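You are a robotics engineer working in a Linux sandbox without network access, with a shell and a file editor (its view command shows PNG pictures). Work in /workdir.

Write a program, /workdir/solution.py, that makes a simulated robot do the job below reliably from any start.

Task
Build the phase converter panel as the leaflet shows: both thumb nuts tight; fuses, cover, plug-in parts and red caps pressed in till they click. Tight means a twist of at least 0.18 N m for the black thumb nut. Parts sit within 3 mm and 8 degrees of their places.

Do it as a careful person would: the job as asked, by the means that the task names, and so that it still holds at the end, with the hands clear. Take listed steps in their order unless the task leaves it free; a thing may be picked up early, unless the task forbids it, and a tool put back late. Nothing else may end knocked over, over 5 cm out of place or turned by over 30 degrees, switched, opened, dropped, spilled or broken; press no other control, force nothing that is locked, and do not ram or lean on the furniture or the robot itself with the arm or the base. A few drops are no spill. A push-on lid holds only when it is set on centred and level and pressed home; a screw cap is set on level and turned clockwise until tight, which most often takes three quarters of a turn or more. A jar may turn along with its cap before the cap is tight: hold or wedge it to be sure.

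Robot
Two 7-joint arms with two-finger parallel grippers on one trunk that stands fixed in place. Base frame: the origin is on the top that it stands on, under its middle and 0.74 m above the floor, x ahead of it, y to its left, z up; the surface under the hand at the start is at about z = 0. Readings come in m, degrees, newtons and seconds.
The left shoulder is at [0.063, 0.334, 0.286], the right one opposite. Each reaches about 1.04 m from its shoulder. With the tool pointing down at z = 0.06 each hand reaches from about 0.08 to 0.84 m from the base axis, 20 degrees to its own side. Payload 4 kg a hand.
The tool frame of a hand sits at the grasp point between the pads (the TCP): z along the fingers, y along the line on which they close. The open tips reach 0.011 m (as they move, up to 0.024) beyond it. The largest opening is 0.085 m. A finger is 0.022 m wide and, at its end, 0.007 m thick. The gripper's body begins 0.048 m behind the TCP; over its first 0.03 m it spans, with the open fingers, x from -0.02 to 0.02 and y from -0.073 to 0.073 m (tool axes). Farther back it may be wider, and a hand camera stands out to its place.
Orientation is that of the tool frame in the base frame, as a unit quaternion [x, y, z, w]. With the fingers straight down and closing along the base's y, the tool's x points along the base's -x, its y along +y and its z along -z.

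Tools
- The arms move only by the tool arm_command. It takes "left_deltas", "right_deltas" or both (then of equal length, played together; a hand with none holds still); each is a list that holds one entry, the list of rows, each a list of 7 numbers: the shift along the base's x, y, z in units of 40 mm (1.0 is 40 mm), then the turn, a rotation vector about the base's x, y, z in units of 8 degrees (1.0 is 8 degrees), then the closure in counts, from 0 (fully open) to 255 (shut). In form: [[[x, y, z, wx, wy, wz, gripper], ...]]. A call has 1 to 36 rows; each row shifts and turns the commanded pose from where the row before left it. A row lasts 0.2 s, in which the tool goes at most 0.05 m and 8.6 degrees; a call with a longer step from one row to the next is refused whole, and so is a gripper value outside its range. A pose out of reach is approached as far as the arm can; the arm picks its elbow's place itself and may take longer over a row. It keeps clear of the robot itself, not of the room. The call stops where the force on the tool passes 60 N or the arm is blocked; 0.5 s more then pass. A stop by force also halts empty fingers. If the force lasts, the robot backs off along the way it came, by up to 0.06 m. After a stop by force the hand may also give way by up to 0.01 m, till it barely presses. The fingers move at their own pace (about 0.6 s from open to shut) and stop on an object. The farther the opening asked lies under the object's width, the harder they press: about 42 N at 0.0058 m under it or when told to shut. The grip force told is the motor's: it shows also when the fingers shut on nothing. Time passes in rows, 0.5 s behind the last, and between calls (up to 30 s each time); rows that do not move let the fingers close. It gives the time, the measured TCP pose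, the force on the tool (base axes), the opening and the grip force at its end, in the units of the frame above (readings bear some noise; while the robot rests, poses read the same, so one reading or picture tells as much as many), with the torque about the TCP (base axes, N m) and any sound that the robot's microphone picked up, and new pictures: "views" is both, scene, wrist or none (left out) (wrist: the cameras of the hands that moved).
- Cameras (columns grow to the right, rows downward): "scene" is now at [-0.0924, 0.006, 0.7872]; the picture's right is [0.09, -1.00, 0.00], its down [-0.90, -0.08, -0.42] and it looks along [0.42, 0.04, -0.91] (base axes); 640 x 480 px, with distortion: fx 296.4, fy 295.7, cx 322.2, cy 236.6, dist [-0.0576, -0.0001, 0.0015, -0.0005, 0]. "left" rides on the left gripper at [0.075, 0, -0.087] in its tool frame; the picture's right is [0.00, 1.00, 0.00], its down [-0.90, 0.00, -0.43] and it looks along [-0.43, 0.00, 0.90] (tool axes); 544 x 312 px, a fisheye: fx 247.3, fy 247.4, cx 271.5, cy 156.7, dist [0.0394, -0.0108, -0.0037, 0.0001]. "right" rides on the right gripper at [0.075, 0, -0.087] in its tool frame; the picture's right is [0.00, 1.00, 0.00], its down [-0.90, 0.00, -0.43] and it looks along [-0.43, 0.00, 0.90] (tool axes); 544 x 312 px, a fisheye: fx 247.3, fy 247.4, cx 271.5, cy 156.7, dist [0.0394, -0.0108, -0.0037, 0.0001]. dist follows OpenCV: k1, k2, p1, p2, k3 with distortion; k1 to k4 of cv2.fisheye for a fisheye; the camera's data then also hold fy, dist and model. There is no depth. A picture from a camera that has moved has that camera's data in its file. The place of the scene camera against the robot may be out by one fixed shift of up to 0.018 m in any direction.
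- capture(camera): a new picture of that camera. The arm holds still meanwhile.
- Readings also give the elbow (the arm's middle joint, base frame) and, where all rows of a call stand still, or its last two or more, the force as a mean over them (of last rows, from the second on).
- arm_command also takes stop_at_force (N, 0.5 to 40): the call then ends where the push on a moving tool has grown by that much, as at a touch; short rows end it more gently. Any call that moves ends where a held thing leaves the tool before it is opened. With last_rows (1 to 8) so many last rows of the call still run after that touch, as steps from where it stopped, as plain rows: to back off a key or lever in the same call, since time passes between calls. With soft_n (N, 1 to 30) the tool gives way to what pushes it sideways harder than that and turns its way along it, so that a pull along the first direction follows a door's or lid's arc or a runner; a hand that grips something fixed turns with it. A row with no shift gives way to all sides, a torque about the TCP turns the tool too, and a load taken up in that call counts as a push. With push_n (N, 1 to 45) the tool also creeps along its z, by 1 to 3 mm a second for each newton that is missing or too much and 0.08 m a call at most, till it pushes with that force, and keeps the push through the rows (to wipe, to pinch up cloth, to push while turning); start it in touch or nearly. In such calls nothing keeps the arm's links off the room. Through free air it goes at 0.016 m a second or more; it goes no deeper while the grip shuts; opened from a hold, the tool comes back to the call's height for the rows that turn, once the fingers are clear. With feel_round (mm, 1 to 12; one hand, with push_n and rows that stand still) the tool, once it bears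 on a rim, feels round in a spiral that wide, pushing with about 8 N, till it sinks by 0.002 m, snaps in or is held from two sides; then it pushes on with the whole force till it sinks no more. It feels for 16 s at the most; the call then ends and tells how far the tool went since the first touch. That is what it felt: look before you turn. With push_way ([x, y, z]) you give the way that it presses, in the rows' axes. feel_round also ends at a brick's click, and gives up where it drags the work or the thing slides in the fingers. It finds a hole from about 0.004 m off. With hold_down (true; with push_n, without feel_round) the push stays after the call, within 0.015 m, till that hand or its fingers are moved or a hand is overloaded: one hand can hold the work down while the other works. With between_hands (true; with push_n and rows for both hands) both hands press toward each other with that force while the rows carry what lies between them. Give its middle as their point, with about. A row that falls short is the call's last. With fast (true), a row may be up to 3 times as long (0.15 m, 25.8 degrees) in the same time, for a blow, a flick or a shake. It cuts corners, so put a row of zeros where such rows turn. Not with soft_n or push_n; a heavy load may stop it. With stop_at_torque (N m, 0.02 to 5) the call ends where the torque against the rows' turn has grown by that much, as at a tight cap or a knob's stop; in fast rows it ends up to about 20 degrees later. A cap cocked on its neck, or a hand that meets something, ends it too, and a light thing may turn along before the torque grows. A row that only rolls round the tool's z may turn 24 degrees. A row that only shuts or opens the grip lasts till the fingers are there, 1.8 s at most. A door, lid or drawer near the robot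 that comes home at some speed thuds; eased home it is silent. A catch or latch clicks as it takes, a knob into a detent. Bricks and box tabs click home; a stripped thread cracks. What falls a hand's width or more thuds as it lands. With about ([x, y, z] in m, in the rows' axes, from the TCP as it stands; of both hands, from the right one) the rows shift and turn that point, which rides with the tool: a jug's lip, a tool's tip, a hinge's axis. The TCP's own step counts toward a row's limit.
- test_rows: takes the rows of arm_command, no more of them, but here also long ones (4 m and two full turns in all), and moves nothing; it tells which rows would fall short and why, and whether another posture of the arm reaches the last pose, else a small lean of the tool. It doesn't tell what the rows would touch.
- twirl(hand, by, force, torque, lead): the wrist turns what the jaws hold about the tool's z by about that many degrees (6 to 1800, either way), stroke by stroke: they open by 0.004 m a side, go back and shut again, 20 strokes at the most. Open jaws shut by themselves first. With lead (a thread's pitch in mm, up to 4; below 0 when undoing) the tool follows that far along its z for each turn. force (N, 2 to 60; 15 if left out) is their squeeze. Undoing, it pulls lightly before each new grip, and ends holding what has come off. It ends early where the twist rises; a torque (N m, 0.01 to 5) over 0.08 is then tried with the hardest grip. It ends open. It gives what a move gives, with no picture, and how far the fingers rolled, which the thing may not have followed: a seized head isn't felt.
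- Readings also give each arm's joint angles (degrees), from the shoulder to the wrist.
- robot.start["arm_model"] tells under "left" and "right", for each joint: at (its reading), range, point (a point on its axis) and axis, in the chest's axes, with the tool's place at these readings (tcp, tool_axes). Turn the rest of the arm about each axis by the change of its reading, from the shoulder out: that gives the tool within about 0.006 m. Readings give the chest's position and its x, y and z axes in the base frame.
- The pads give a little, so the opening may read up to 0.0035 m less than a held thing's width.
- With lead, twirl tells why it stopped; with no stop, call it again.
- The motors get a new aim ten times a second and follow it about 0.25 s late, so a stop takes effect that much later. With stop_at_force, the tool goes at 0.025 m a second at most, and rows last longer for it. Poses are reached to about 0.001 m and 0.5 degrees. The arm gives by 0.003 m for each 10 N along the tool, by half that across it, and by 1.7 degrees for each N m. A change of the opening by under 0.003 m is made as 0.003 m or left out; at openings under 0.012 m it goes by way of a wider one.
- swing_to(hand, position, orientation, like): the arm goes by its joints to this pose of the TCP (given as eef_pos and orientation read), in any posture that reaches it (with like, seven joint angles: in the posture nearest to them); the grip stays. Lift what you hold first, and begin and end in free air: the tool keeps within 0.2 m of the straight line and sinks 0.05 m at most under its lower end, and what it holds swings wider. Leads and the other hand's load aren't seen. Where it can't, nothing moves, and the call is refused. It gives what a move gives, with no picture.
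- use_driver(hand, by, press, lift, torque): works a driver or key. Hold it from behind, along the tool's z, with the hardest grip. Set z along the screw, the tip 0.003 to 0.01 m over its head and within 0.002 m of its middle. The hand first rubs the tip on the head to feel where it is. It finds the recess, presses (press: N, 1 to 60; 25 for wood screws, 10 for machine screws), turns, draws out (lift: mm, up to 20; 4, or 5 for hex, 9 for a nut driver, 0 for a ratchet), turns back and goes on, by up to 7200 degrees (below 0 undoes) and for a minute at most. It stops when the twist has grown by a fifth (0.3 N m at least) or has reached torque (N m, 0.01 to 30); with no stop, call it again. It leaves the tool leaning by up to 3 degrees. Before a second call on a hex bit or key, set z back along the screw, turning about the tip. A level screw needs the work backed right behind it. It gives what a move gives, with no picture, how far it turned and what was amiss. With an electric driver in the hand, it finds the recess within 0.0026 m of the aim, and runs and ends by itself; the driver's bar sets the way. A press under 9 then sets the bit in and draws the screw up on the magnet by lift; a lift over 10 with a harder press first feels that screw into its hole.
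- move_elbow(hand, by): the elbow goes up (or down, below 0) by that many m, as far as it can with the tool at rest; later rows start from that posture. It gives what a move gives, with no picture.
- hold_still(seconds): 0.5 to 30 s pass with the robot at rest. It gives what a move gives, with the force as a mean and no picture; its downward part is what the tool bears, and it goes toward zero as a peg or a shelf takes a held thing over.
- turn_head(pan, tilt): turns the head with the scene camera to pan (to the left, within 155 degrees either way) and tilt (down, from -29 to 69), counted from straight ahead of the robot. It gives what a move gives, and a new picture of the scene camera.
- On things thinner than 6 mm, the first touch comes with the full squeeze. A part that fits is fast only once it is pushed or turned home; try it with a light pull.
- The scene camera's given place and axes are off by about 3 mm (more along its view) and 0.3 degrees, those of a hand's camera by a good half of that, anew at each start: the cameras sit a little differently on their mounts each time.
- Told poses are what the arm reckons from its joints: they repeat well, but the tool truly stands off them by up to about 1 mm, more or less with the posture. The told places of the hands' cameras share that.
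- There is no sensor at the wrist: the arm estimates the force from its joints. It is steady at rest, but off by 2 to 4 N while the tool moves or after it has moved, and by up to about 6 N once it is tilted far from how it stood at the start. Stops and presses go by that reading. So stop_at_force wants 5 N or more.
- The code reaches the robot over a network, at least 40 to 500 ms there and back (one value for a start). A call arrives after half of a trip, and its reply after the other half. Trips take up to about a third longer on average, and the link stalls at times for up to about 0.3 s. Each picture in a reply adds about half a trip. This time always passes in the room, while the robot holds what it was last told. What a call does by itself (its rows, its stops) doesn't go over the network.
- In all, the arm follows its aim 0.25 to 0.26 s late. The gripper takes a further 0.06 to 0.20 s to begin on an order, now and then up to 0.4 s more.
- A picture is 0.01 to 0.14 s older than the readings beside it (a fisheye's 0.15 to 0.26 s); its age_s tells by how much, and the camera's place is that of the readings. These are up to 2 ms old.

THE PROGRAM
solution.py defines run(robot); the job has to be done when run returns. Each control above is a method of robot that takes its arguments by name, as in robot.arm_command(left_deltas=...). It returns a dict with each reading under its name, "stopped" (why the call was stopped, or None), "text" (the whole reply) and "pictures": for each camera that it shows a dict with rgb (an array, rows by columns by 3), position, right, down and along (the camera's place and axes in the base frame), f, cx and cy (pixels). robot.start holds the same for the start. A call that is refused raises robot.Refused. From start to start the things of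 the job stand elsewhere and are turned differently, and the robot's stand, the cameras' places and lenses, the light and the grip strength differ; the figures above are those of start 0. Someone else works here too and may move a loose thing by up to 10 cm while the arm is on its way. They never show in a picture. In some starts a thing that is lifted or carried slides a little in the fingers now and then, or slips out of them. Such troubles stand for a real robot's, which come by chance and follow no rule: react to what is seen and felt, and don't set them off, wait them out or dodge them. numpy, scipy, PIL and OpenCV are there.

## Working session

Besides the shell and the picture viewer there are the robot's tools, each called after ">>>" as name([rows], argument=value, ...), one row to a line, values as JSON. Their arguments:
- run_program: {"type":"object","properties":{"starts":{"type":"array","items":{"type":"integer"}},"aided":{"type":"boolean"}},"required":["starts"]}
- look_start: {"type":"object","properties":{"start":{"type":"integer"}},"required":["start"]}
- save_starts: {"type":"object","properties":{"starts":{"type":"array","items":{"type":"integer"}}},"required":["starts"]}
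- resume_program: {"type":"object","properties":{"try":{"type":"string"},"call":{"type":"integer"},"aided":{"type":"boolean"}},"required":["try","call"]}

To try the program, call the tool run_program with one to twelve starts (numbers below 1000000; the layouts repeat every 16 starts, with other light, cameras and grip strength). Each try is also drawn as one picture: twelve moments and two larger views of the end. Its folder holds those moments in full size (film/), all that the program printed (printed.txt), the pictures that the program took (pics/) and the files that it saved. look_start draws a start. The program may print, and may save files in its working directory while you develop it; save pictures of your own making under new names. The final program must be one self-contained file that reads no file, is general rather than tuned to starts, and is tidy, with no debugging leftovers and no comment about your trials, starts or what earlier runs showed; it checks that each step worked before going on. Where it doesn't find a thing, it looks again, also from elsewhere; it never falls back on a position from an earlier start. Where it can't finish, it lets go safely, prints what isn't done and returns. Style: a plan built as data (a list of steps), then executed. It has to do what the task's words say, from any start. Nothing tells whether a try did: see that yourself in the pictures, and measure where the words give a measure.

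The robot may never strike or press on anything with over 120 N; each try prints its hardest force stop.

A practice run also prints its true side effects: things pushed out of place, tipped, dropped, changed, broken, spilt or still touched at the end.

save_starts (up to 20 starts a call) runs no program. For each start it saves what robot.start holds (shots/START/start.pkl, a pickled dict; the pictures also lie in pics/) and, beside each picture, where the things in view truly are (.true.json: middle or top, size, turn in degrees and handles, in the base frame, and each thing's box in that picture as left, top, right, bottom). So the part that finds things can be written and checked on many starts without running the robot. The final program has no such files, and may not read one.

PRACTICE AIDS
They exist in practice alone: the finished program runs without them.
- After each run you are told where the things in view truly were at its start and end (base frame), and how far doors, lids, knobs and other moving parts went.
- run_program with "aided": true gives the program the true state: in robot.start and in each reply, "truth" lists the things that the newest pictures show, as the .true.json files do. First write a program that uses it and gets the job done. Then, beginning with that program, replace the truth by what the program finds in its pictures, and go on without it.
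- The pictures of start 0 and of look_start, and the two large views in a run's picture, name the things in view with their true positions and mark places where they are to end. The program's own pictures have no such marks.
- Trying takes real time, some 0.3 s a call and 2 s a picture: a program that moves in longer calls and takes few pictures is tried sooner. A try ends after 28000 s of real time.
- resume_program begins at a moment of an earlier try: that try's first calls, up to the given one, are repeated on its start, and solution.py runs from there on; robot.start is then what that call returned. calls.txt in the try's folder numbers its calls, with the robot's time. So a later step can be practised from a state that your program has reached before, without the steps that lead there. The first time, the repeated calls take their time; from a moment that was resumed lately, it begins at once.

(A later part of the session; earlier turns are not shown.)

```bash
cd /workdir; cat src/f_kinematics.py src/i_space.py src/j_routes.py
```

```text
# ---------------------------------------------------------------------------------------------
# The arms' geometry.  A posture is seven angles: about z, y, z, y, z, y and z from the shoulder out.
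# ---------------------------------------------------------------------------------------------

SIDES = {"left": 1, "right": -1}
OTHER = {"left": "right", "right": "left"}
JOINT_SIGNS = {"left": np.array([-1, 1, 1, 1, 1, 1, 1]), "right": np.array([1, 1, -1, 1, -1, 1, -1])}
JOINT_LOW = np.array([-175, -126, -175, 2, -175, -117, -175])
JOINT_HIGH = np.array([175, 126, 175, 145, 175, 117, 175])
UPPER_ARM, FOREARM, WRIST = 0.4208, 0.3144, 0.3095
LINK = 0.047  # the links' radius
SWIVELS = np.arange(-75, 76, 15)  # of the elbow about the line from shoulder to wrist; 0 is on top


def shoulder(side):
    return np.array([0.06, 0.33 * SIDES[side], 0.2858])


def postures(side, tool):
    """The postures that reach a pose, one for each swivel, and how far each is from its limits."""
    reach = spot(tool) - WRIST * tool[:3, 2] - shoulder(side)
    far, way = length(reach), unit(reach)
    along = np.clip((UPPER_ARM ** 2 - FOREARM ** 2 + far ** 2) / (2 * far), 0, UPPER_ARM - 1e-6)
    top, swivel = unit(Z - way * way[2]), np.radians(SWIVELS)[:, None]
    out = np.cos(swivel) * top + np.sin(swivel) * np.cross(way, top)
    upper = unit(along * way + np.sqrt(UPPER_ARM ** 2 - along ** 2) * out)
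    fore, hinge = unit(reach - UPPER_ARM * upper), np.cross(out, way)
    first = np.arctan2(upper[:, 1], upper[:, 0])
    level = np.column_stack([-np.sin(first), np.cos(first), 0 * first])
    third = np.arctan2(-np.sum(hinge * np.cross(level, upper), axis=1), np.sum(hinge * level, axis=1))
    rest = np.stack([np.cross(hinge, fore), hinge, fore], axis=1) @ tool[:3, :3] * [-1, -1, 1]
    flip = np.where(rest[:, 0, 2] < 0, -1, 1)
    angles = np.degrees(np.column_stack([
        first, np.arccos(upper[:, 2]), third, np.arccos(np.clip(np.sum(upper * fore, axis=1), -1, 1)),
        np.arctan2(flip * rest[:, 1, 2], flip * rest[:, 0, 2]),
        flip * np.arccos(np.clip(rest[:, 2, 2], -1, 1)),
        np.arctan2(flip * rest[:, 2, 1], -flip * rest[:, 2, 0])]))
    leeway = np.minimum(angles - JOINT_LOW, JOINT_HIGH - angles)
    leeway[:, 3] = np.minimum(angles[:, 3] - 14, 2 * (JOINT_HIGH[3] - angles[:, 3]))
    return angles, np.minimum(leeway.min(axis=1), np.abs(angles[:, 5]) - 6)


def arm_at(side, posture):
    """The tool's pose in a posture, and (x, y, z, radius) balls along upper arm, forearm and wrist."""
    upper = Rotation.from_euler("ZYZ", posture[:3], degrees=True).as_matrix()
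    fore = upper @ turn(y=posture[3])[:3, :3]
    tool = np.eye(4)
    tool[:3, :3] = fore @ Rotation.from_euler("ZYZ", posture[4:], degrees=True).as_matrix() * [-1, -1, 1]
    elbow = shoulder(side) + UPPER_ARM * upper[:, 2]
    wrist = elbow + FOREARM * fore[:, 2]
    tool[:3, 3] = wrist + WRIST * tool[:3, 2]
    return tool, [balls(shoulder(side), elbow, LINK, 14), balls(elbow, wrist, LINK, 11),
                  balls(wrist, spot(tool) - 0.17 * tool[:3, 2], LINK, 6)]


def balls(start, end, radius, count):
    return np.column_stack([np.linspace(start, end, count), np.full(count, radius)])


def hand_balls(tool):
    """Balls that enclose a hand."""
    local = np.array([(0, 0, -150, 60), (50, 25, -150, 50), (50, -25, -150, 50), (-15, 0, -100, 55),
                      (70, 0, -97, 38), (0, 42, -50, 42), (0, -42, -50, 42), (0, 40, -8, 28),
                      (0, -40, -8, 28), (0, 0, -5, 32)]) * MM
    return np.column_stack([carry(tool, local[:, :3]), local[:, 3]])


def column_balls(side):
    return balls(shoulder(side) * [1, 1, 0], shoulder(side), LINK, 16)


def whole_arm(side, posture):
    tool, links = arm_at(side, posture)
    axle = 0.022 * turn(z=posture[0])[:3, 1]
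    housings = [balls(joint - axle, joint + axle, LINK, 2) for joint in (shoulder(side), links[1][0, :3])]
    return np.concatenate([*links, *housings, hand_balls(tool), column_balls(side)])


TRUNK_BALLS = np.concatenate([
    balls([0, 0, 0], [0, 0, 0.02], 0.052, 2), balls([-0.04, 0, 0.075], [0.042, 0, 0.075], 0.04, 5),
    balls([-0.04, 0, 0.105], [0.042, 0, 0.105], 0.04, 5), balls([-0.01, 0, 0.1], [-0.13, 0, 0.8], 0.038, 24),
    balls([-0.13, 0.04, 0.82], [-0.13, -0.04, 0.82], 0.09, 2)])


# ---------------------------------------------------------------------------------------------
# Keeping clear
# ---------------------------------------------------------------------------------------------

TRAVEL_HEIGHT = 0.10  # hands and what they hold travel above this
FAR_ENOUGH = 0.04
CORNERS = np.array(list(np.ndindex(2, 2, 2)))


def box_corners(boxes):
    return boxes[:, CORNERS, [0, 1, 2]].reshape(-1, 3)


def box_around(points):
    return np.array([[points.min(axis=0), points.max(axis=0)]])


def lean_of(tool):
    return np.degrees(np.arccos(np.clip(-tool[..., 2, 2], -1, 1)))


@dataclass
class Stance:
    """A place for a hand: the poses that lead there, and the arm's posture at the first of them."""
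    side: str
    way: list
    posture: np.ndarray
    cost: float


class Space:
    """What one arm has to keep clear of: the things on the bench, the wall and the rest of the robot."""

    def __init__(self, world, side, other_arm, without=None, lowest_clutter=0.0):
        clutter = world.clutter()
        clouds = [(carry(world.leaflet, LEAFLET_POINTS), 0.01), (clutter[clutter[:, 2] > lowest_clutter], 0)]
        clouds += [] if world.chassis is None else [(carry(world.chassis, CHASSIS_POINTS), 0)]
        clouds += [(carry(world.chassis @ seat, kind.points), 0) for kind, seat in world.seated]
        clouds += [(carry(thing.pose, thing.kind.points), min(thing.blur, 0.008))
                   for thing in world.loose if thing is not without]
        self.side, self.world = side, world
        self.points = np.concatenate([points for points, _ in clouds])
        self.pads = np.concatenate([np.full(len(points), pad) for points, pad in clouds])
        self.tree = cKDTree(self.points)
        self.strangers = np.concatenate([TRUNK_BALLS, other_arm])
        self.robot = np.concatenate([self.strangers, column_balls(side)])

    def _wall_gaps(self, points):
        """How far points are from the wall, and from whatever stands at the neighbours' places."""
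        wall = (spot(self.world.wall) - points) @ self.world.wall[:3, 0] - 0.015
        return np.minimum(wall, np.maximum(0.12 - self.world.aside(points), points[:, 2] - 0.3))

    def hand_gap(self, tool, boxes, above=-1.0):
        """How far boxes that ride with a tool stay from everything that is above some height."""
        corners, back = box_corners(boxes), inverse(tool)
        if carry(tool, corners)[:, 2].min() < 0.3 * MM:
            return -1.0
        local = carry(back, self.points)
        near = np.all((local > corners.min(axis=0) - FAR_ENOUGH) & (local < corners.max(axis=0) + FAR_ENOUGH), axis=1)
        near &= self.points[:, 2] > above
        return min(np.min(box_gaps(boxes, local[near]) - self.pads[near], initial=FAR_ENOUGH),
                   np.min(box_gaps(boxes, carry(back, self.robot[:, :3])) - self.robot[:, 3]) / 2 + MM,
                   self._wall_gaps(carry(tool, corners)).min())

    def arm_gap(self, links):
        def apart(first, second):
            return np.min(length(first[:, None, :3] - second[:, :3]) - first[:, 3:] - second[:, 3])

        upper, lower = links[0], np.concatenate(links[1:])
        both = np.concatenate([upper[2:], lower])
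        nearest = np.minimum(self.tree.query(both[:, :3], distance_upper_bound=0.15)[0], self._wall_gaps(both[:, :3]))
        return min(np.min(nearest - both[:, 3]) - 0.02, apart(upper, self.strangers), apart(lower, self.robot))

    def in_sight(self, eye, point, margin):
        """Whether nothing stands between an eye and a point, up to a margin around the point."""
        line = np.linspace(point + margin * unit(eye - point), eye, 30)
        return (self.tree.query(line, distance_upper_bound=0.01)[0].min() > 0.006
                and np.min(length(line[:, None] - self.robot[:, :3]) - self.robot[:, 3]) > 0.005)

    def stance(self, way, boxes, above=-1.0, roomy=0.012, load=None):
        """The best posture for following some poses, or None if there is no room or no reach."""
        ends = [postures(self.side, tool) for tool in (way[0], way[-1])]
        (first, first_leeway), (last, last_leeway) = ends
        leeway = np.where(np.abs(first - last).max(axis=1) < 70, np.minimum(first_leeway, last_leeway), 0)
        if leeway.max() < 4:
            return None
        gap = min(self.hand_gap(tool, boxes, above) for tool in way)
        if gap <= 0 or (load is not None and self.hand_gap(way[0], load) <= 0):
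            return None
        costs = np.abs(SWIVELS) / 20 + 4 * np.clip(1 - leeway / 22, 0, 1) ** 2
        best, posture = np.inf, None
        for index in np.argsort(costs):
            if leeway[index] >= 4 and costs[index] < best:
                room = min(self.arm_gap(arm_at(self.side, angles[index])[1]) for angles, _ in ends)
                cost = costs[index] + 5 * max(0, 1 - room / FAR_ENOUGH) ** 2
                if room > 0.003 and cost < best:
                    best, posture = cost, first[index]
        return None if posture is None else Stance(self.side, way, posture, best + 7 * max(0, 1 - gap / roomy) ** 2)

    def _margin(self, posture, boxes):
        """The room around an arm in a posture; the height of its hand counts as room too."""
        tool, links = arm_at(self.side, posture)
        height = carry(tool, box_corners(boxes))[:, 2].min() - TRAVEL_HEIGHT + 0.03
        return np.array([self.hand_gap(tool, boxes), self.arm_gap(links), height])

    def path(self, start, end, boxes):
        """Postures by way of which an arm can swing from one to another, or None."""
        ends = np.array([self._margin(posture, boxes) for posture in (start, end)]) - 0.004

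        def clear(first, second):
            count = int(np.max(np.abs(second - first) * [1, 1, 1, 1, 0.6, 0.6, 0.3]) / 2.5) + 1
            for posture in np.linspace(first, second, count + 1)[np.random.RandomState(0).permutation(count + 1)]:
                away = np.abs(posture - [start, end]).max(axis=1, keepdims=True)
                if np.any(self._margin(posture, boxes) < np.minimum((ends + away * MM / 2).min(axis=0), 0.02)):
                    return False
            return True

        def moved(posture, offset):
            angles, leeway = postures(self.side, shift(*offset) @ arm_at(self.side, posture)[0])
            index = np.argmin(np.abs(angles - posture).max(axis=1) + 1e3 * (leeway < 0))
            return angles[index] if leeway[index] >= 0 else posture

        if clear(start, end):
            return [end]
        rises = 0.04, 0.08, 0.14, 0.22
        outs = [start] + [out for out in (moved(start, rise * Z) for rise in rises) if clear(start, out)]
        ins = [end] + [way for way in (moved(end, rise * Z) for rise in rises) if clear(way, end)]
        for first, second in sorted(np.ndindex(len(outs), len(ins)), key=sum)[1:]:
            if clear(outs[first], ins[second]):
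                return [outs[first], ins[second], end]
        chance = np.random.RandomState(1)
        for _ in range(150):
            out, way = outs[chance.randint(len(outs))], ins[chance.randint(len(ins))]
            via = out + (way - out) * chance.uniform(0, 1, 7) + chance.normal(0, 15, 7)
            via = np.clip(via, JOINT_LOW + 12, JOINT_HIGH - 5)
            if self._margin(via, boxes).min() > 0.02 and clear(out, via) and clear(via, way):
                return [out, via, way, end]
        return None


def hops(side, start, end):
    """The postures at which to break a swing so that the tool goes nearly straight between them."""
    line = np.array([spot(arm_at(side, posture)[0]) for posture in np.linspace(start, end, 9)])
    bow = length(line - np.linspace(line[0], line[-1], 9)).max()
    sag = min(line[0, 2], line[-1, 2]) - line[:, 2].min()
    if bow < 0.11 and sag < 0.025 and np.abs(end - start).max() < 160:
        return [end] if np.abs(end - start).max() > 0.3 else []
    return hops(side, start, (start + end) / 2) + hops(side, (start + end) / 2, end)


# ---------------------------------------------------------------------------------------------
# Planning how a part gets to its seat: in one move, or set down and taken anew on the way
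# ---------------------------------------------------------------------------------------------

MOVE_COST = 10
USUAL_COST = 0.8  # what a stance is expected to cost before it has been worked out
MOST_MOVES = 4


@dataclass
class Move:
    """A part is taken with one hold and brought to a place."""
    hold: Hold
    take: Stance
    held: np.ndarray  # the part's pose in the tool's frame
    place: np.ndarray
    seats: bool


def way_down(tool, width, part, gate=TRAVEL_HEIGHT):
    """The poses from above the travel height down to a tool that holds the points of a part."""
    lifted = shift(z=0.025) @ tool
    lowest = min(part[:, 2].min() + 0.025, carry(lifted, box_corners(hand_boxes(width, width)))[:, 2].min())
    back = max(0.02, (gate - lowest) / -tool[2, 2])
    return [lifted @ shift(z=-back), lifted @ shift(z=-back / 2), lifted, tool]


def stance_at(space, kind, place, tool, width, seats):
    """The stance in which a hand takes a part from a place or leaves it there."""
    boxes, part = hand_boxes(width, width + SPARE), carry(place, kind.points)
    if not seats:
        return space.stance(way_down(tool, width, part), boxes, load=box_around(carry(inverse(tool), part)))
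    tips = tool[2, 3] - tip_reach(width)
    gate = max(0.13, part[:, 2].min() + 0.045)
    return space.stance(way_down(tool, width, part, gate), boxes, above=tips + 0.015, roomy=0.008)


def staging_places(world, thing, ups):
    """Poses in which a part could be set down on the bare bench, and what each costs."""
    kind, room, spots = thing.kind, world.room(thing), []
    awkward = np.maximum(0, np.abs(FROM_SHOULDERS - 0.46) - 0.14)
    for unhandy in (awkward.max(axis=0), *awkward):
        merit = np.minimum(room, 0.06 + kind.radius) - 0.6 * unhandy - 0.03 * length(CELLS - spot(world.chassis))
        merit -= 0.3 * np.maximum(0, 0.22 - CELLS[..., 0])
        for _ in range(3):
            for place in spots:
                merit[length(CELLS - place) < 0.08] = -1
            spots.append(CELLS[np.unravel_index(merit.argmax(), merit.shape)])
    places, costs = [], []
    for (x, y, _), up in ((place, up) for place in spots for up in ups):
        for yaw in [0] if kind.round and abs(up[2]) else range(0, 360, 30):
            pose = kind.resting(up, x, y, yaw)
            cells = np.clip(cell_of(carry(pose, kind.points[::7])), 0, np.array(room.shape) - 1)
            free = room[cells[:, 0], cells[:, 1]].min()
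            if free > 0.012:
                places.append(pose)
                costs.append(2 * max(0, 1 - free / 0.05) + 3 * (kind.round and up is not kind.ups[0]))
    return places, costs


class Router:
    """Searches the ways of holding a part and the places where it can rest for the cheapest route.

    A stance is worked out only once a route that looks best leads through it.
    """

    def __init__(self, spaces, thing, staging, seat, surcharge):
        self.spaces, self.kind, self.seat = spaces, thing.kind, seat
        self.places = np.array([thing.pose, *staging[0], *([] if seat is None else [seat])])
        self.surcharge, self.stances = surcharge, {}
        holds = self.kind.holds
        self.tools = (self.places[:, None, None] @ np.array(self.kind.turns)[None, None]
                      @ np.array([hold.pose for hold in holds])[None, :, None])
        lean, tilt = lean_of(self.tools), np.abs(self.tools[..., 2, 1])
        cost = lean / 25 + np.array([hold.rank / 2 for hold in holds])[:, None]
        cost[1:len(staging[0]) + 1] += np.array(staging[1])[:, None, None] / 2
        cost[0] += 10 * tilt[0]
        tilt[0] -= 0.3
        cost[(lean > MOST_LEAN + 0.5) | (tilt > 0.05)] = np.inf
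        if seat is not None:
            cost[-1, [not hold.seats for hold in holds]] = np.inf
        wrists = self.tools[..., :3, 3] - WRIST * self.tools[..., :3, 2]
        reach = np.stack([length(wrists - shoulder(side)) for side in SIDES], axis=1)
        self.base = np.where((reach > 0.235) & (reach < 0.725), cost[:, None], np.inf)  # place, side, hold, turn
        for side, hold, spin in np.argwhere(np.isfinite(self.base[0])):
            self.base[0, side, hold, spin] += surcharge(list(SIDES)[side], self.tools[0, hold, spin], True)
        self.cost = self.base + USUAL_COST

    def _work_out(self, key):
        place, side, hold, spin = key
        side, tool = list(SIDES)[side], self.tools[place, hold, spin]
        seats = self.seat is not None and place == len(self.places) - 1
        stance = stance_at(self.spaces[side], self.kind, self.places[place], tool, self.kind.holds[hold].width, seats)
        self.stances[key] = stance
        self.cost[key] = self.base[key] + stance.cost + self.surcharge(side, tool, False) if stance else np.inf

    def _cheapest(self):
        """The keys of the stances, taking and leaving in turn, along the route that looks best."""
        cost = self.cost.min(axis=3).reshape(len(self.places), -1)
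        ends = np.arange(1, len(self.places)) if self.seat is None else np.array([len(self.places) - 1])
        at, trail, best = np.where(np.arange(len(self.places)) == 0, 0, np.inf), [], (np.inf, 0, 0)
        for moves in range(1, MOST_MOVES + 1):
            if best[0] < moves * MOVE_COST:
                break
            taking = at[:, None] + cost
            leaving = taking.min(axis=0) + cost + MOVE_COST
            trail.append((taking.argmin(axis=0), leaving.argmin(axis=1)))
            at = leaving.min(axis=1)
            best = min(best, (at[ends].min(), moves, ends[at[ends].argmin()]))
            at[[0, *ends]] = np.inf
        keys, (_, moves, place) = [], best
        for source, grasps in reversed(trail[:moves]):
            grasp = np.unravel_index(grasps[place], self.cost.shape[1:3])
            for stop in place, source[grasps[place]]:
                keys.insert(0, (stop, *grasp, self.cost[(stop, *grasp)].argmin()))
            place = keys[0][0]
        return keys

    def first_move(self):
        """The first move of the best route, or None if there is no route."""
        for _ in range(1500):
            keys = self._cheapest()
            unknown = [key for key in keys if key not in self.stances]
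            if not keys:
                return None
            if not unknown:
                (_, _, hold, spin), (place, _, _, last_spin) = keys[:2]
                held = inverse(self.tools[0, hold, spin]) @ self.places[0]
                goal = self.tools[place, hold, last_spin] @ held
                return Move(self.kind.holds[hold], self.stances[keys[0]], held, goal,
                            self.seat is not None and len(keys) == 2)
            for key in unknown:
                self._work_out(key)
        return None


def viewpoints(point, distance):
    """Tools above the travel height whose cameras look at a point from all around."""
    corners = box_corners(hand_boxes(FULL_OPENING, FULL_OPENING))
    for heading in range(0, 360, 30):
        for lean in (0, 20, 33, -22, -50):
            tool = hand_down(heading, lean)
            along = (tool @ CAMERA_MOUNT)[:3, 2]
            tool = shift(*(point - spot(tool @ CAMERA_MOUNT) - distance * along)) @ tool
            too_low = max(0, TRAVEL_HEIGHT - carry(tool, corners)[:, 2].min())
            yield shift(*along * too_low / along[2]) @ tool
```

```bash
cd /workdir; cat src/h_world.py src/d_models.py
```

```text
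# ---------------------------------------------------------------------------------------------
# What is known of the bench
# ---------------------------------------------------------------------------------------------

CELL = 0.005
CELLS = np.dstack([*np.mgrid[-0.3:1.0:CELL, -0.9:0.9:CELL], np.zeros((260, 360))])
UNSEEN, BARE, CLUTTERED = 0, 1, 2
FROM_SHOULDERS = np.array([length((CELLS - shoulder(side))[..., :2]) for side in SIDES])
ROBOT_FEET = np.minimum(FROM_SHOULDERS.min(axis=0), length(CELLS)) < 0.06
WITHIN_REACH = FROM_SHOULDERS.min(axis=0) < 0.72
CHASSIS_FIT = 0.48  # the score from which the chassis counts as found
CLEAR_LEAD = 25  # pixels by which one way round has to fit better than another


def cell_of(points):
    return np.round((points[..., :2] - CELLS[0, 0, :2]) / CELL).astype(int)


def best_of(kind, fits):
    """The best of some fits; a part more often rests as it will on the chassis than otherwise."""
    return max(fits, key=lambda fit: fit.evidence + 0.15 * fit.weight * kind.rests_as_usual(fit.pose))


class Thing:
    """A loose part as far as it is known."""

    def __init__(self, kind, pose, blur, guesses=()):
        self.kind, self.pose = kind, pose
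        self.blur = blur  # how far off its pose may be
        self.guesses = guesses  # the poses that its patch of colour allows
        self.sure = not guesses  # whether its model has been fitted to a picture that shows most of it
        self.misses = 0  # the close pictures that failed to show it
        self.forget_looks()

    def forget_looks(self):
        self.pictures = []
        self.doubts = [self.pose[:3, 2]] if self.kind.keyed else []  # the ways that its label may face

    @property
    def middle(self):
        return carry(self.pose, self.kind.middle)


class World:
    def __init__(self, parts):
        self.parts = parts  # the kind of each part that the job has
        self.wall = self.leaflet = self.chassis = None
        self.half_width = 0.62  # of the work place, to either side of the leaflet's middle
        self.seated = []  # (kind, pose on the chassis)
        self.loose = []
        self.mistakes = []  # (kind, place) of patches that turned out to be something else
        self.ground = np.full(CELLS.shape[:2], UNSEEN)
        self.searched = np.zeros(CELLS.shape[:2], bool)  # where even a tall part would have shown
        self.last_loss = None

    def assembly(self, chassis=None):
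        chassis = self.chassis if chassis is None else chassis
        return [(CHASSIS, chassis)] + [(kind.body, chassis @ seat) for kind, seat in self.seated]

    def bodies(self):
        return self.assembly() + [(thing.kind.body, thing.pose) for thing in self.loose if thing.sure]

    def all_of(self, kind):
        return [thing for thing in self.loose if thing.kind is kind]

    def is_missing(self, kind):
        known = [other for other, _ in self.seated] + [thing.kind for thing in self.loose if thing.sure]
        return known.count(kind) < self.parts.count(kind)

    def aside(self, points):
        """How far points lie outside the work place, along the wall."""
        return np.abs((points - spot(self.leaflet)) @ self.wall[:3, 1]) - self.half_width

    def on_bench(self, points, beyond=0.0):
        ahead = points @ self.wall[:3, 0]
        return (ahead > -0.11) & (ahead < length(spot(self.wall)) - 0.01) & (self.aside(points) < beyond)

    def see_room(self, picture):
        """Finds the wall and the leaflet in a picture from the head."""
        in_view = ~picture.silhouette(balls=picture.balls, grow=3)
        colours = Colours(picture, in_view & (length(picture.ground - [0.25, 0, 0]) < 0.45))
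        self.wall = find_wall(picture, colours, in_view)
        self.leaflet = find_leaflet(picture, colours, in_view, self.wall).pose

    def fit_chassis(self, picture, play):
        """Fits the chassis where it was; if it isn't there, wherever its pattern shows."""
        def fitted(pose, play, reaches):
            return fit_pose([picture], CHASSIS, pose, play, None, self.assembly(pose)[1:], reaches)

        fits = [] if self.chassis is None else [fitted(self.chassis, play, (5, 3, 2))]
        if not fits or fits[0].score < CHASSIS_FIT:
            in_view = ~picture.silhouette(picture.hands, picture.balls, grow=3)
            colours = Colours(picture, in_view & (length(picture.ground - [0.25, 0, 0]) < 0.45))
            fits += [fitted(guess, (8, 8, *play[2:5], 3), (10, 5, 3, 2) if picture.fisheye else (4, 2, 2))
                     for guess in chassis_guesses(picture, colours, in_view, self.assembly(np.eye(4)))]
        best = max(fits, key=lambda fit: fit.evidence)
        return best if best.score >= CHASSIS_FIT and best.weight > 40 else None

    def see(self, picture):
        """Brings the loose parts and the map of the bare bench up to date with a picture."""
        eye = spot(picture.pose)
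        slant = length(picture.ground[..., :2] - eye[:2]) / eye[2]
        outside = ~picture.shows(picture.pixels) | (slant > 1.9) | ~self.on_bench(picture.ground, 0.15)
        outside |= picture.silhouette([(LEAFLET, self.leaflet), *self.assembly(), *picture.hands[1:]], grow=3)
        hidden = outside | picture.silhouette(picture.hands, picture.balls, grow=2)
        colours = Colours(picture, ~hidden)
        taken, bench = self._still_there(picture, colours, hidden), colours.tint("bench")
        for tint, kinds in KINDS_BY_TINT.items():
            barred = (hidden if tint in ("cream", "black") else outside) | taken
            for blob in sorted(blobs(picture, colours.tint(tint) & ~barred, hidden | taken), key=lambda b: -b.area):
                alone = blob.lies_on(bench, hidden | taken) > (0.6 if tint == "black" else 0.25)
                if alone and not taken[tuple(blob.centre[::-1].astype(int))]:
                    for thing in self._named(blob, kinds, colours, hidden | taken)[:1]:
                        self._note(thing)
                        taken |= picture.silhouette([(thing.kind.body, thing.pose)] * thing.sure, grow=2)
        self.loose = [thing for thing in self.loose if thing.sure or self.is_missing(thing.kind)]
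        self._map(picture, colours, hidden)

    def _still_there(self, picture, colours, hidden):
        """Drops the parts that the picture shows to be gone; gives the pixels of those that need no new look."""
        settled = []
        for thing in list(self.loose):
            nearer = [(other.kind.body, other.pose) for other in self.loose
                      if other is not thing and other.sure and other.middle[2] > thing.middle[2] - 0.01]
            plain = ~hidden & ~picture.silhouette(nearer, grow=1)
            due = picture.silhouette([(thing.kind.mark, thing.pose)]) & plain
            shown = due.sum() > 12 and picture.read_at(plain, carry(thing.pose, thing.kind.mark_points)).mean() > 0.6
            share = colours.tint(thing.kind.tint)[due].mean() if shown else 1
            if share < 0.12:
                self.lose(thing, thing.middle)
            elif thing.sure and share > 0.3 and thing.blur < 4 * picture.scale_at(thing.middle):
                settled.append((thing.kind.body, thing.pose))
        return picture.silhouette(settled, grow=3)

    def _named(self, blob, kinds, colours, hidden):
        """The parts that a patch of colour may be, the likeliest first."""
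        picture, found = blob.picture, []
        for kind in kinds:
            thing = self._shaped(blob, kind)
            if thing is None or self.aside(thing.middle) > 0:
                continue
            if kind is RUN_CAPACITOR:
                can = picture.silhouette([(kind.body[:1], thing.pose)]) & ~colours.tint("cream")
                if can.any() and colours.tint("black")[can].mean() > 0.3:
                    thing.kind = START_CAPACITOR
            pixel = picture.scale_at(thing.middle)
            fit = best_of(kind, self._fitted(thing, picture, thing.guesses[:6], (6, 3, 2) if pixel < 2 * MM else (3, 2)))
            if fit.score > thing.kind.good_fit and picture.read_at(~hidden, carry(fit.pose, kind.points)).mean() > 0.7:
                thing.pose, thing.blur, thing.sure = fit.pose, 3 * pixel, True
                thing.forget_looks()
            if not any(wrong is thing.kind and length(place - thing.middle) < 0.02 for wrong, place in self.mistakes):
                found.append((not thing.sure, -fit.evidence, thing))
        return [thing for *_, thing in sorted(found, key=lambda entry: entry[:2])]

    @staticmethod
    def _shaped(blob, kind):
        """A part of a kind as it would lie to make a patch of this size and shape, or None."""
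        height = kind.mark[0].high
        if not 0.25 < blob.size(height) / kind.mark_size < 3.2:
            return None
        pixel = blob.picture.scale_at(blob.picture.on_level(blob.centre, height))
        matches = sorted((match for floor in kind.floors for match in blob.matches(kind, floor)),
                         key=lambda match: match[0] - (0.7 * pixel + 0.5 * MM) * kind.rests_as_usual(match[1]))
        misfit, pose = matches[0]
        if misfit > pixel + (0.05 if kind is NUT else 0.1) * kind.radius:
            return None
        guesses = [pose for other, pose in matches if other < misfit + pixel + 2 * MM]
        return Thing(kind, pose, 1.5 * (misfit + pixel) + 2 * MM, guesses)

    def _note(self, new):
        """Adds a part, unless it is known already: then the better sighting counts."""
        same = [old for old in self.loose if old.kind.tint == new.kind.tint
                and length(new.middle - old.middle) < 0.012 + old.blur + new.blur]
        if not same:
            self.loose.append(new)
            return
        old = min(same, key=lambda old: length(new.middle - old.middle))
        if new.sure or not old.sure:
            old.kind, old.pose, old.blur, old.sure = new.kind, new.pose, new.blur, new.sure
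            old.forget_looks()
        old.guesses = new.guesses if new.kind is old.kind else ()

    def _fitted(self, thing, picture, starts, reaches):
        kind = thing.kind
        return [fit_pose([picture], kind.body, start, (5, 5, 0.3, 0, 0, 6), shift(*carry(start, kind.middle)),
                         self._around(thing), reaches) for start in starts]

    def _around(self, thing):
        """The bodies that are known for sure near a part."""
        others = [(other.kind.body, other.pose) for other in self.loose
                  if other.sure and length(other.middle - thing.middle) > 0.012]
        return [(body, pose) for body, pose in self.assembly() + others if length(spot(pose) - thing.middle) < 0.2]

    def _map(self, picture, colours, hidden):
        parts = picture.silhouette([(thing.kind.body, thing.pose) for thing in self.loose if thing.sure], grow=4)
        odd = cv2.medianBlur((~colours.tint("bench") & ~parts & ~hidden).astype(np.uint8), 3)
        state = np.where(hidden | parts, UNSEEN, BARE + odd).astype(np.uint8)
        seen = picture.read_at(state, CELLS)
        self.ground = np.where(seen == UNSEEN, self.ground, seen)
        self.searched |= picture.read_at(~hidden, CELLS) & picture.read_at(~hidden, CELLS + 0.08 * Z)

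    def measure(self, thing, picture):
        """Fits a part to a close picture in each way that it could lie; tells whether it is there."""
        kind = thing.kind
        fits = self._fitted(thing, picture, [thing.pose, *thing.guesses[:8]], (6, 3, 2))
        if max(fit.score for fit in fits) < kind.good_fit + 0.05:
            starts = [kind.resting(up, *thing.middle[:2], yaw) for up in kind.ups
                      for yaw in (YAWS[:1] if kind.round and abs(up[2]) else YAWS[::3])]
            fits += self._fitted(thing, picture, starts, (10, 5, 3, 2))
        best = best_of(kind, fits)
        if best.score < (0.85 if thing.sure else 1) * kind.good_fit or best.weight < 8:
            return False
        if length(carry(best.pose, kind.middle) - thing.middle) > thing.blur + 3 * MM:
            thing.forget_looks()
        thing.pictures = [*thing.pictures[-2:], picture]
        thing.pose = self._way_round(thing, best.pose) if kind.keyed else best.pose
        thing.blur, thing.guesses, thing.sure = MM, (), True
        return True

    def _way_round(self, thing, pose):
        """Tells by its label and its cut edge how a plug-in part lies in the block that it fills."""
        poses = thing.kind.look_alikes(pose)
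        misfits = sum(paint_misfits(seen, thing.kind.body, poses, self._around(thing)) for seen in thing.pictures)
        if not thing.doubts:
            misfits -= [2 * CLEAR_LEAD * (length(turn_between(thing.pose, pose)) < 30) for pose in poses]
        few = np.argsort(misfits)[:6]
        fits = self._fitted(thing, thing.pictures[-1], [poses[index] for index in few], (3, 2))
        misfits = misfits[few] - [fit.evidence for fit in fits]
        likely = [fits[index].pose for index in np.argsort(misfits) if misfits[index] < misfits.min() + CLEAR_LEAD]
        tops = [pose[:3, 2] for pose in likely]
        thing.doubts = tops if any(angle_between(tops[0], top) > 45 for top in tops) else []
        return likely[0]

    def in_hand(self, kind, held, picture):
        """How a part sits in the fingers now; they let it slide and turn only between their pads."""
        frame = picture.tool @ shift(*carry(held, kind.middle))
        fit = fit_pose([picture], kind.body, picture.tool @ held, (2, 0.3, 2, 0.5, 4, 0.5), frame, self.bodies())
        return inverse(picture.tool) @ fit.pose if fit.score > 0.4 else held

    def shows_seated(self, kind, seat, picture):
        fit = fit_pose([picture], kind.body, self.chassis @ seat, (1, 1, 1, 1, 1, 1), None, self.bodies(), (4, 2))
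        return fit.score > 0.2

    def lose(self, thing, place):
        """Notes that a part is no longer where it was, and near which place to search for it."""
        if thing in self.loose:
            self.loose.remove(thing)
        self.last_loss = place
        self.searched &= length(CELLS[..., :2] - place[:2]) > 0.2

    def next_search(self):
        """The most promising place on the bench that has not been searched, or None."""
        taken = self._covered([carry(self.leaflet, LEAFLET_POINTS)]) | ROBOT_FEET
        unknown = self.on_bench(CELLS) & WITHIN_REACH & ~taken & ~self.searched
        density = cv2.GaussianBlur(unknown.astype(np.float32), (0, 0), 0.04 / CELL) * unknown
        if density.max() < 0.08:
            return None
        centre = spot(self.chassis) if self.last_loss is None else self.last_loss
        merit = (density > 0.08) * (0.3 + density) / (0.25 + length(CELLS - centre))
        return CELLS[np.unravel_index(merit.argmax(), merit.shape)]

    @staticmethod
    def _covered(clouds):
        """The cells that lie under some clouds of points."""
        cells = np.zeros(CELLS.shape[:2], np.uint8)
        for points in clouds:
            cv2.fillConvexPoly(cells, cv2.convexHull(cell_of(points)[:, ::-1].astype(np.int32)), 1)
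        return cells > 0

    def clutter(self):
        """Points on top of whatever else lies on the bench; what is wide is taken to be tall too."""
        odd = cv2.morphologyEx((self.ground == CLUTTERED).astype(np.uint8), cv2.MORPH_OPEN, np.ones((2, 2)))
        inside = cv2.distanceTransform(odd, cv2.DIST_L2, 3) * CELL
        heights = np.clip(0.022 + 3 * (inside - 0.035), 0.022, 0.3)
        return CELLS[odd > 0] + heights[odd > 0, None] * Z

    def room(self, thing):
        """For each cell, how far the bench around it is free for a part to be set down."""
        others = [carry(other.pose, other.kind.points) for other in self.loose if other is not thing]
        bare = (self.ground == BARE) | grown(self._covered([carry(thing.pose, thing.kind.points)]), 2)
        bare = cv2.medianBlur((bare & (self.ground != CLUTTERED)).astype(np.uint8), 3) > 0
        taken = self._covered([carry(self.chassis, CHASSIS_POINTS), carry(self.leaflet, LEAFLET_POINTS), *others])
        free = bare & ~taken & ~ROBOT_FEET & self.on_bench(CELLS - 0.06 * self.wall[:3, 0])
        return cv2.distanceTransform(free.astype(np.uint8), cv2.DIST_L2, 5) * CELL


# ---------------------------------------------------------------------------------------------
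# The hand
# ---------------------------------------------------------------------------------------------

CAMERA_MOUNT = shift(0.075, 0, -0.0875) @ turn(y=-25.47) @ turn(z=90)
FULL_OPENING = 0.085
SPARE = 0.010  # by how much the fingers open beyond a part's width


def tip_reach(width):
    """How far the fingers' tips lie beyond the TCP at an opening."""
    return np.sqrt(0.0575 ** 2 - (width / 2 - 0.0055) ** 2) - 0.033


def hand_shadow(width):
    """The fingers as they hide things from the hand's own camera, drawn a little large."""
    half, tip = width / 2 / MM, tip_reach(width) / MM
    body = [Prism(Rect(42, 90), -110, -46, "unknown")]
    for side in (-1, 1):
        body += [Prism(Rect(25, 10, 0, side * (half + 3.8)), tip - 42, tip + 1.5, "unknown"),
                 Prism(Rect(19, 8, 0, side * (half + 11)), tip - 42, tip - 3, "unknown"),
                 Prism(Rect(34, 36, 0, side * (half + 16)), tip - 62, tip - 37, "unknown"),
                 Prism(Rect(42, 70, 0, side * 42), -110, tip - 54, "unknown")]
    return body


def hand_boxes(narrow, wide):
    """The room that the hand needs between two openings, as (low, high) corners in the tool's frame.

    The first four boxes are the fingers.
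    """
    inner, outer = narrow / 2 / MM, wide / 2 / MM
    tip, root = tip_reach(narrow) / MM, tip_reach(narrow) / MM - 42
    fingers = [[(-11, inner, root), (11, outer + 8, tip)], [(-9, inner, root), (9, outer + 14, tip - 6)]]
    mirrored = [[(a, -e, c), (d, -b, f)] for (a, b, c), (d, e, f) in fingers]
    return MM * np.array(fingers + mirrored + [
        [(-19, -outer - 33, -60), (19, outer + 33, root)],
        [(-23, -75, -82), (23, 75, -45)],
        [(-57, -42, -128), (42, 42, -75)],
        [(40, -19, -120), (101, 19, -74)],
        [(-52, -52, -200), (87, 52, -118)]])


def box_gaps(boxes, points):
    """Each point's distance from the nearest of some boxes (below 0: inside)."""
    beyond = np.maximum(boxes[:, None, 0] - points, points - boxes[:, None, 1])
    return (length(np.maximum(beyond, 0)) + np.minimum(beyond.max(axis=2), 0)).min(axis=0)


# ---------------------------------------------------------------------------------------------
# The parts.  Each stands on z = 0 of its own frame as it does on the chassis; a fuse lies along z.
# ---------------------------------------------------------------------------------------------

X, Y, Z = np.eye(3)
HOLD_ANGLES = np.add.outer(np.arange(0, 360, 90), [0, 15, 30, 42, 48, 60, 75]).ravel()
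MOST_LEAN = 48.5


@dataclass
class Grip:
    """A block of a part that the fingers may close on (mm), along any of some axes."""
    size: tuple
    centre: tuple
    across: tuple
    seats: bool = False  # whether the part can be set in its place when held here from above
    rank: float = 0.0  # higher for grips that are less firm


@dataclass(eq=False)
class Hold:
    """The tool's pose in a part's frame, and the part's width between the fingers."""
    pose: np.ndarray
    width: float
    seats: bool
    rank: float


@dataclass(eq=False)
class Kind:
    name: str
    body: list
    tint: str  # the colour by which it is found
    ups: tuple  # its axes that may point up when it rests; the first does so on the chassis
    turns: list  # the turns that leave it as it is
    grips: list
    floors: tuple = (0.0,)  # the heights at which it may lie
    good_fit: float = 0.55  # the score that its model reaches in a clear picture

    def __post_init__(self):
        self.points = skin(self.body, 4 * MM)
        self.corners = np.array([self.points.min(axis=0), self.points.max(axis=0)])
        self.middle = self.corners.mean(axis=0)
        self.radius = length(self.points - self.middle).max()
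        self.round, self.keyed = len(self.turns) > 2, len(self.turns) == 1
        self.mark = [prism for prism in self.body if prism.colour in (self.tint, "orange")]
        self.mark_points = np.concatenate([prism.hull for prism in self.mark])
        self.mark_size = np.prod(np.sort(np.ptp(self.mark_points, axis=0))[1:])

    def resting(self, up, x, y, yaw=0.0, floor=0.0):
        """The pose with an axis upward, the middle over a point and the foot on a floor."""
        axis = np.cross(up, Z) if abs(up[2]) < 0.5 else X
        tip = turn(*axis * angle_between(up, Z))
        height = floor + abs((self.corners[1] - self.middle) @ up)
        return shift(x, y, height) @ turn(z=yaw) @ tip @ shift(*-self.middle)

    def up_at(self, pose):
        return max(self.ups, key=lambda up: pose[2, :3] @ up)

    def rests_as_usual(self, pose):
        upright = self.up_at(pose) is self.ups[0] and abs(self.foot_at(pose) - self.floors[0]) < 5 * MM
        return upright and not self.keyed

    def look_alikes(self, pose):
        """The poses in which the part fills about the same block as in the given one."""
        size, centred = np.ptp(self.corners, axis=0), pose @ shift(*self.middle)
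        floor = self.foot_at(pose)
        found = []
        for quarter in np.round(Rotation.create_group("O").as_matrix()):
            if np.abs(np.abs(quarter) @ size - size).max() < 7 * MM:
                other = centred.copy()
                other[:3, :3] = centred[:3, :3] @ quarter
                other = other @ shift(*-self.middle)
                found.append(shift(z=floor - self.foot_at(other)) @ other)
        return found

    def foot_at(self, pose):
        return (self.points @ pose[2, :3]).min() + pose[2, 3]

    @cached_property
    def holds(self):
        found = [self._hold(grip, across, angle) for grip in self.grips
                 for across in grip.across for angle in HOLD_ANGLES]
        found = [hold for hold in found if hold]
        return found + [replace(hold, pose=hold.pose @ turn(z=180)) for hold in found]

    def _hold(self, grip, across, angle):
        """The deepest hold from one direction that leaves the tips clear of the bench."""
        way = carry(turn(*across * angle), np.roll(across, 1))
        half, width = np.array(grip.size) / 2 * MM, np.dot(grip.size, across) * MM
        pose = np.eye(4)
        pose[:3, :3] = np.column_stack([np.cross(across, way), across, way])
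        leans = [(up, angle_between(-up, way)) for up in self.ups]
        leans = [(up, lean) for up, lean in leans if lean < MOST_LEAN and abs(up @ across) < 0.5]
        for depth in (12, 8, 4, 0, -4) if leans else ():
            tip = depth * MM * way
            for up, lean in leans:
                least = (1.8 + 11 * np.sin(np.radians(lean))) * MM - abs(half @ up)
                tip = tip + max(0, least - tip @ up) * up
            pose[:3, 3] = np.array(grip.centre) * MM + tip - tip_reach(width) * way
            boxes = hand_boxes(width + 3 * MM, width + SPARE)
            if box_gaps(boxes, carry(inverse(pose), self.points)).min() > 0.5 * MM:
                return Hold(pose, width, grip.seats and way @ self.ups[0] < -0.999, grip.rank)
        return None


def plug_in(name, width, depth, height, colour, label):
    """A block with one cut edge as its key and a label on top."""
    body = [Prism(Rect(width, depth, cut=8), 0, height, colour)]
    body += [Prism(outline, height, height + 0.2, paint) for outline, paint in label]
    size = width, depth, height
    grips = [Grip(size, (0, 0, height / 2), (X, Y, Z)),
             Grip((width, depth, height - 10), (0, 0, height / 2 + 5), (X, Y), seats=True)]
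    return Kind(name, body, colour, (Z, X, -X, Y, -Y, -Z), [np.eye(4)], grips)


def capacitor(name, colour):
    body = [Prism(Circle(20), 0, 66, colour), Prism(Circle(11), 66, 86.5, "cream")]
    grips = [Grip((40, 40, 38), (0, 0, 47), (Y,), seats=True)]
    return Kind(name, body, "cream", (Z, X), ROUND, grips, good_fit=0.43)


ROUND = [turn(z=angle) for angle in range(0, 360, 15)]
TWO_WAYS = [np.eye(4), turn(z=180)]

FUSE = Kind(
    "fuse",
    [Prism(Circle(7), -14, 14, "yellow"),
     Prism(Circle(7), 14, 25.2, "steel"), Prism(Circle(7), -25.2, -14, "steel")],
    "yellow", (X,), [np.eye(4), turn(x=180)], [Grip((14, 14, 28), (0, 0, 0), (Y,), seats=True)])
COVER = Kind(
    "fuse cover",
    [Prism(Rect(100.5, 70.4), 0, 33, "amber"), Prism(Rect(40, 14), 33, 47, "orange")],
    "amber", (Z, X, Y, -Z), TWO_WAYS,
    [Grip((40, 14, 14), (0, 0, 40), (Y,), seats=True), Grip((100, 70.4, 33), (0, 0, 16.5), (Y,), rank=3),
     Grip((30, 70.4, 33), (35, 0, 16.5), (Y,), rank=3), Grip((30, 70.4, 33), (-35, 0, 16.5), (Y,), rank=3),
     Grip((100, 70.4, 33), (0, 0, 16.5), (Z,), rank=3)])
BLOCK = plug_in("green terminal block", 20, 40, 28, "green",
                [(Circle(3.6, 0.7, y), "grey") for y in (-10.8, 0, 10.8)])
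RELAY = plug_in("blue relay", 34, 34, 46, "blue",
                [(Circle(3, x, 10.3), "grey") for x in (-10, 0, 10)]
                + [(Rect(11.5, 6.5, 0, 2.2), "white")])
CONTACTOR = plug_in("white contactor", 44, 54, 55, "cream",
                    [(Circle(4, x, 19), "grey") for x in (-13, 0, 13)]
                    + [(Rect(14.5, 10, 0, 4.7), "orange")])
RUN_CAPACITOR = capacitor("run capacitor", "grey")
START_CAPACITOR = capacitor("start capacitor", "black")
STRAP = Kind(
    "clamp strap",
    [Prism(Rect(236, 36), 0, 8, "brown",
           [Circle(11.7, x) for x in (-52, 0, 52)] + [Circle(3.5, x) for x in (-104, 104)])],
    "brown", (Z,), TWO_WAYS,
    [Grip((22, 36, height), (x, 0, 8 - height / 2), (Y,), seats=True, rank=x / 20 + 16 / height)
     for x, height in ((26, 16), (26, 8), (56, 8), (104, 16), (104, 8))], floors=(0.012, 0.0),
    good_fit=0.5)
NUT = Kind(
    "thumb nut",
    [Prism(Circle(13.2), 4, 16, "black"), Prism(Circle(7), 0, 4, "black"),
     Prism(Circle(2.7), 16, 16.2, "hole")],
    "black", (Z, X, -Z), ROUND, [Grip((25.2, 25.2, 15), (0, 0, 8.5), (Y,), seats=True)])
CAP = Kind(
    "red cap",
    [Prism(Circle(14.7), 11, 17, "red"), Prism(Circle(14.7), 0, 11, "red", [Circle(11.5)])],
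    "red", (Z, X, -Z), ROUND, [Grip((29.4, 29.4, 16), (0, 0, 9), (Y,), seats=True)])


def chassis_body():
    """Its x runs from the contactor's socket to the terminal block's, its y toward the rings."""
    body = [Prism(Rect(299, 169), 0, 30, "plate"), Prism(Rect(92.5, 62.6, 44, -40), 30, 37.7, "black")]
    body += [Prism(Circle(23.8, x, 46), 30, 42, "black", [Circle(20.7, x, 46)]) for x in (-52, 0, 52)]
    sockets = (-112, 44, 54, 22, 13.5), (-48, 34, 34, 17, 8.5), (125, 20, 40, 10, 10)
    for x, width, depth, strip, apart in sockets:
        well = Rect(width + 1.6, depth + 1.6, x, -40, cut=6)
        body += [Prism(Rect(width + 8, depth + 8, x, -40), 30, 41.6, "black", [well]),
                 Prism(Rect(width + 2, depth + 2, x, -40), 30, 33.4, "black")]
        body += [Prism(Rect(strip, 4, x, side * apart - 40), 33.4, 33.6, "gold") for side in (-1, 1)]
    for side in (-1, 1):
        body += [Prism(Circle(6.6, side * 104, 46), 30, 96, "steel"),
                 Prism(Circle(3, side * 104, 46), 96, 112, "steel")]
        for x in (12, 44, 76):
            y = side * 20.75 - 40
            body += [Prism(Rect(13, 9.7, x, y), 37.7, 43, "gold"),
                     Prism(Rect(9.4, 2.5, x, side * 27.5 - 40), 37.7, 50.5, "gold")]
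            body += [Prism(Rect(1.5, 9.7, x + jaw, y), 43, 54.4, "gold") for jaw in (-9.7, 9.7)]
    return body


CHASSIS = chassis_body()
CHASSIS_POINTS = skin(CHASSIS, 5 * MM)
LEAFLET = [Prism(Rect(422, 308, 0, 154), -0.4, 0, "white")]
LEAFLET_POINTS = skin(LEAFLET, 15 * MM)
LEAFLET_SLOPE = 65
KINDS_BY_TINT = {"amber": [COVER], "brown": [STRAP], "green": [BLOCK], "blue": [RELAY], "red": [CAP],
                 "yellow": [FUSE], "cream": [CONTACTOR, RUN_CAPACITOR], "black": [NUT]}
```

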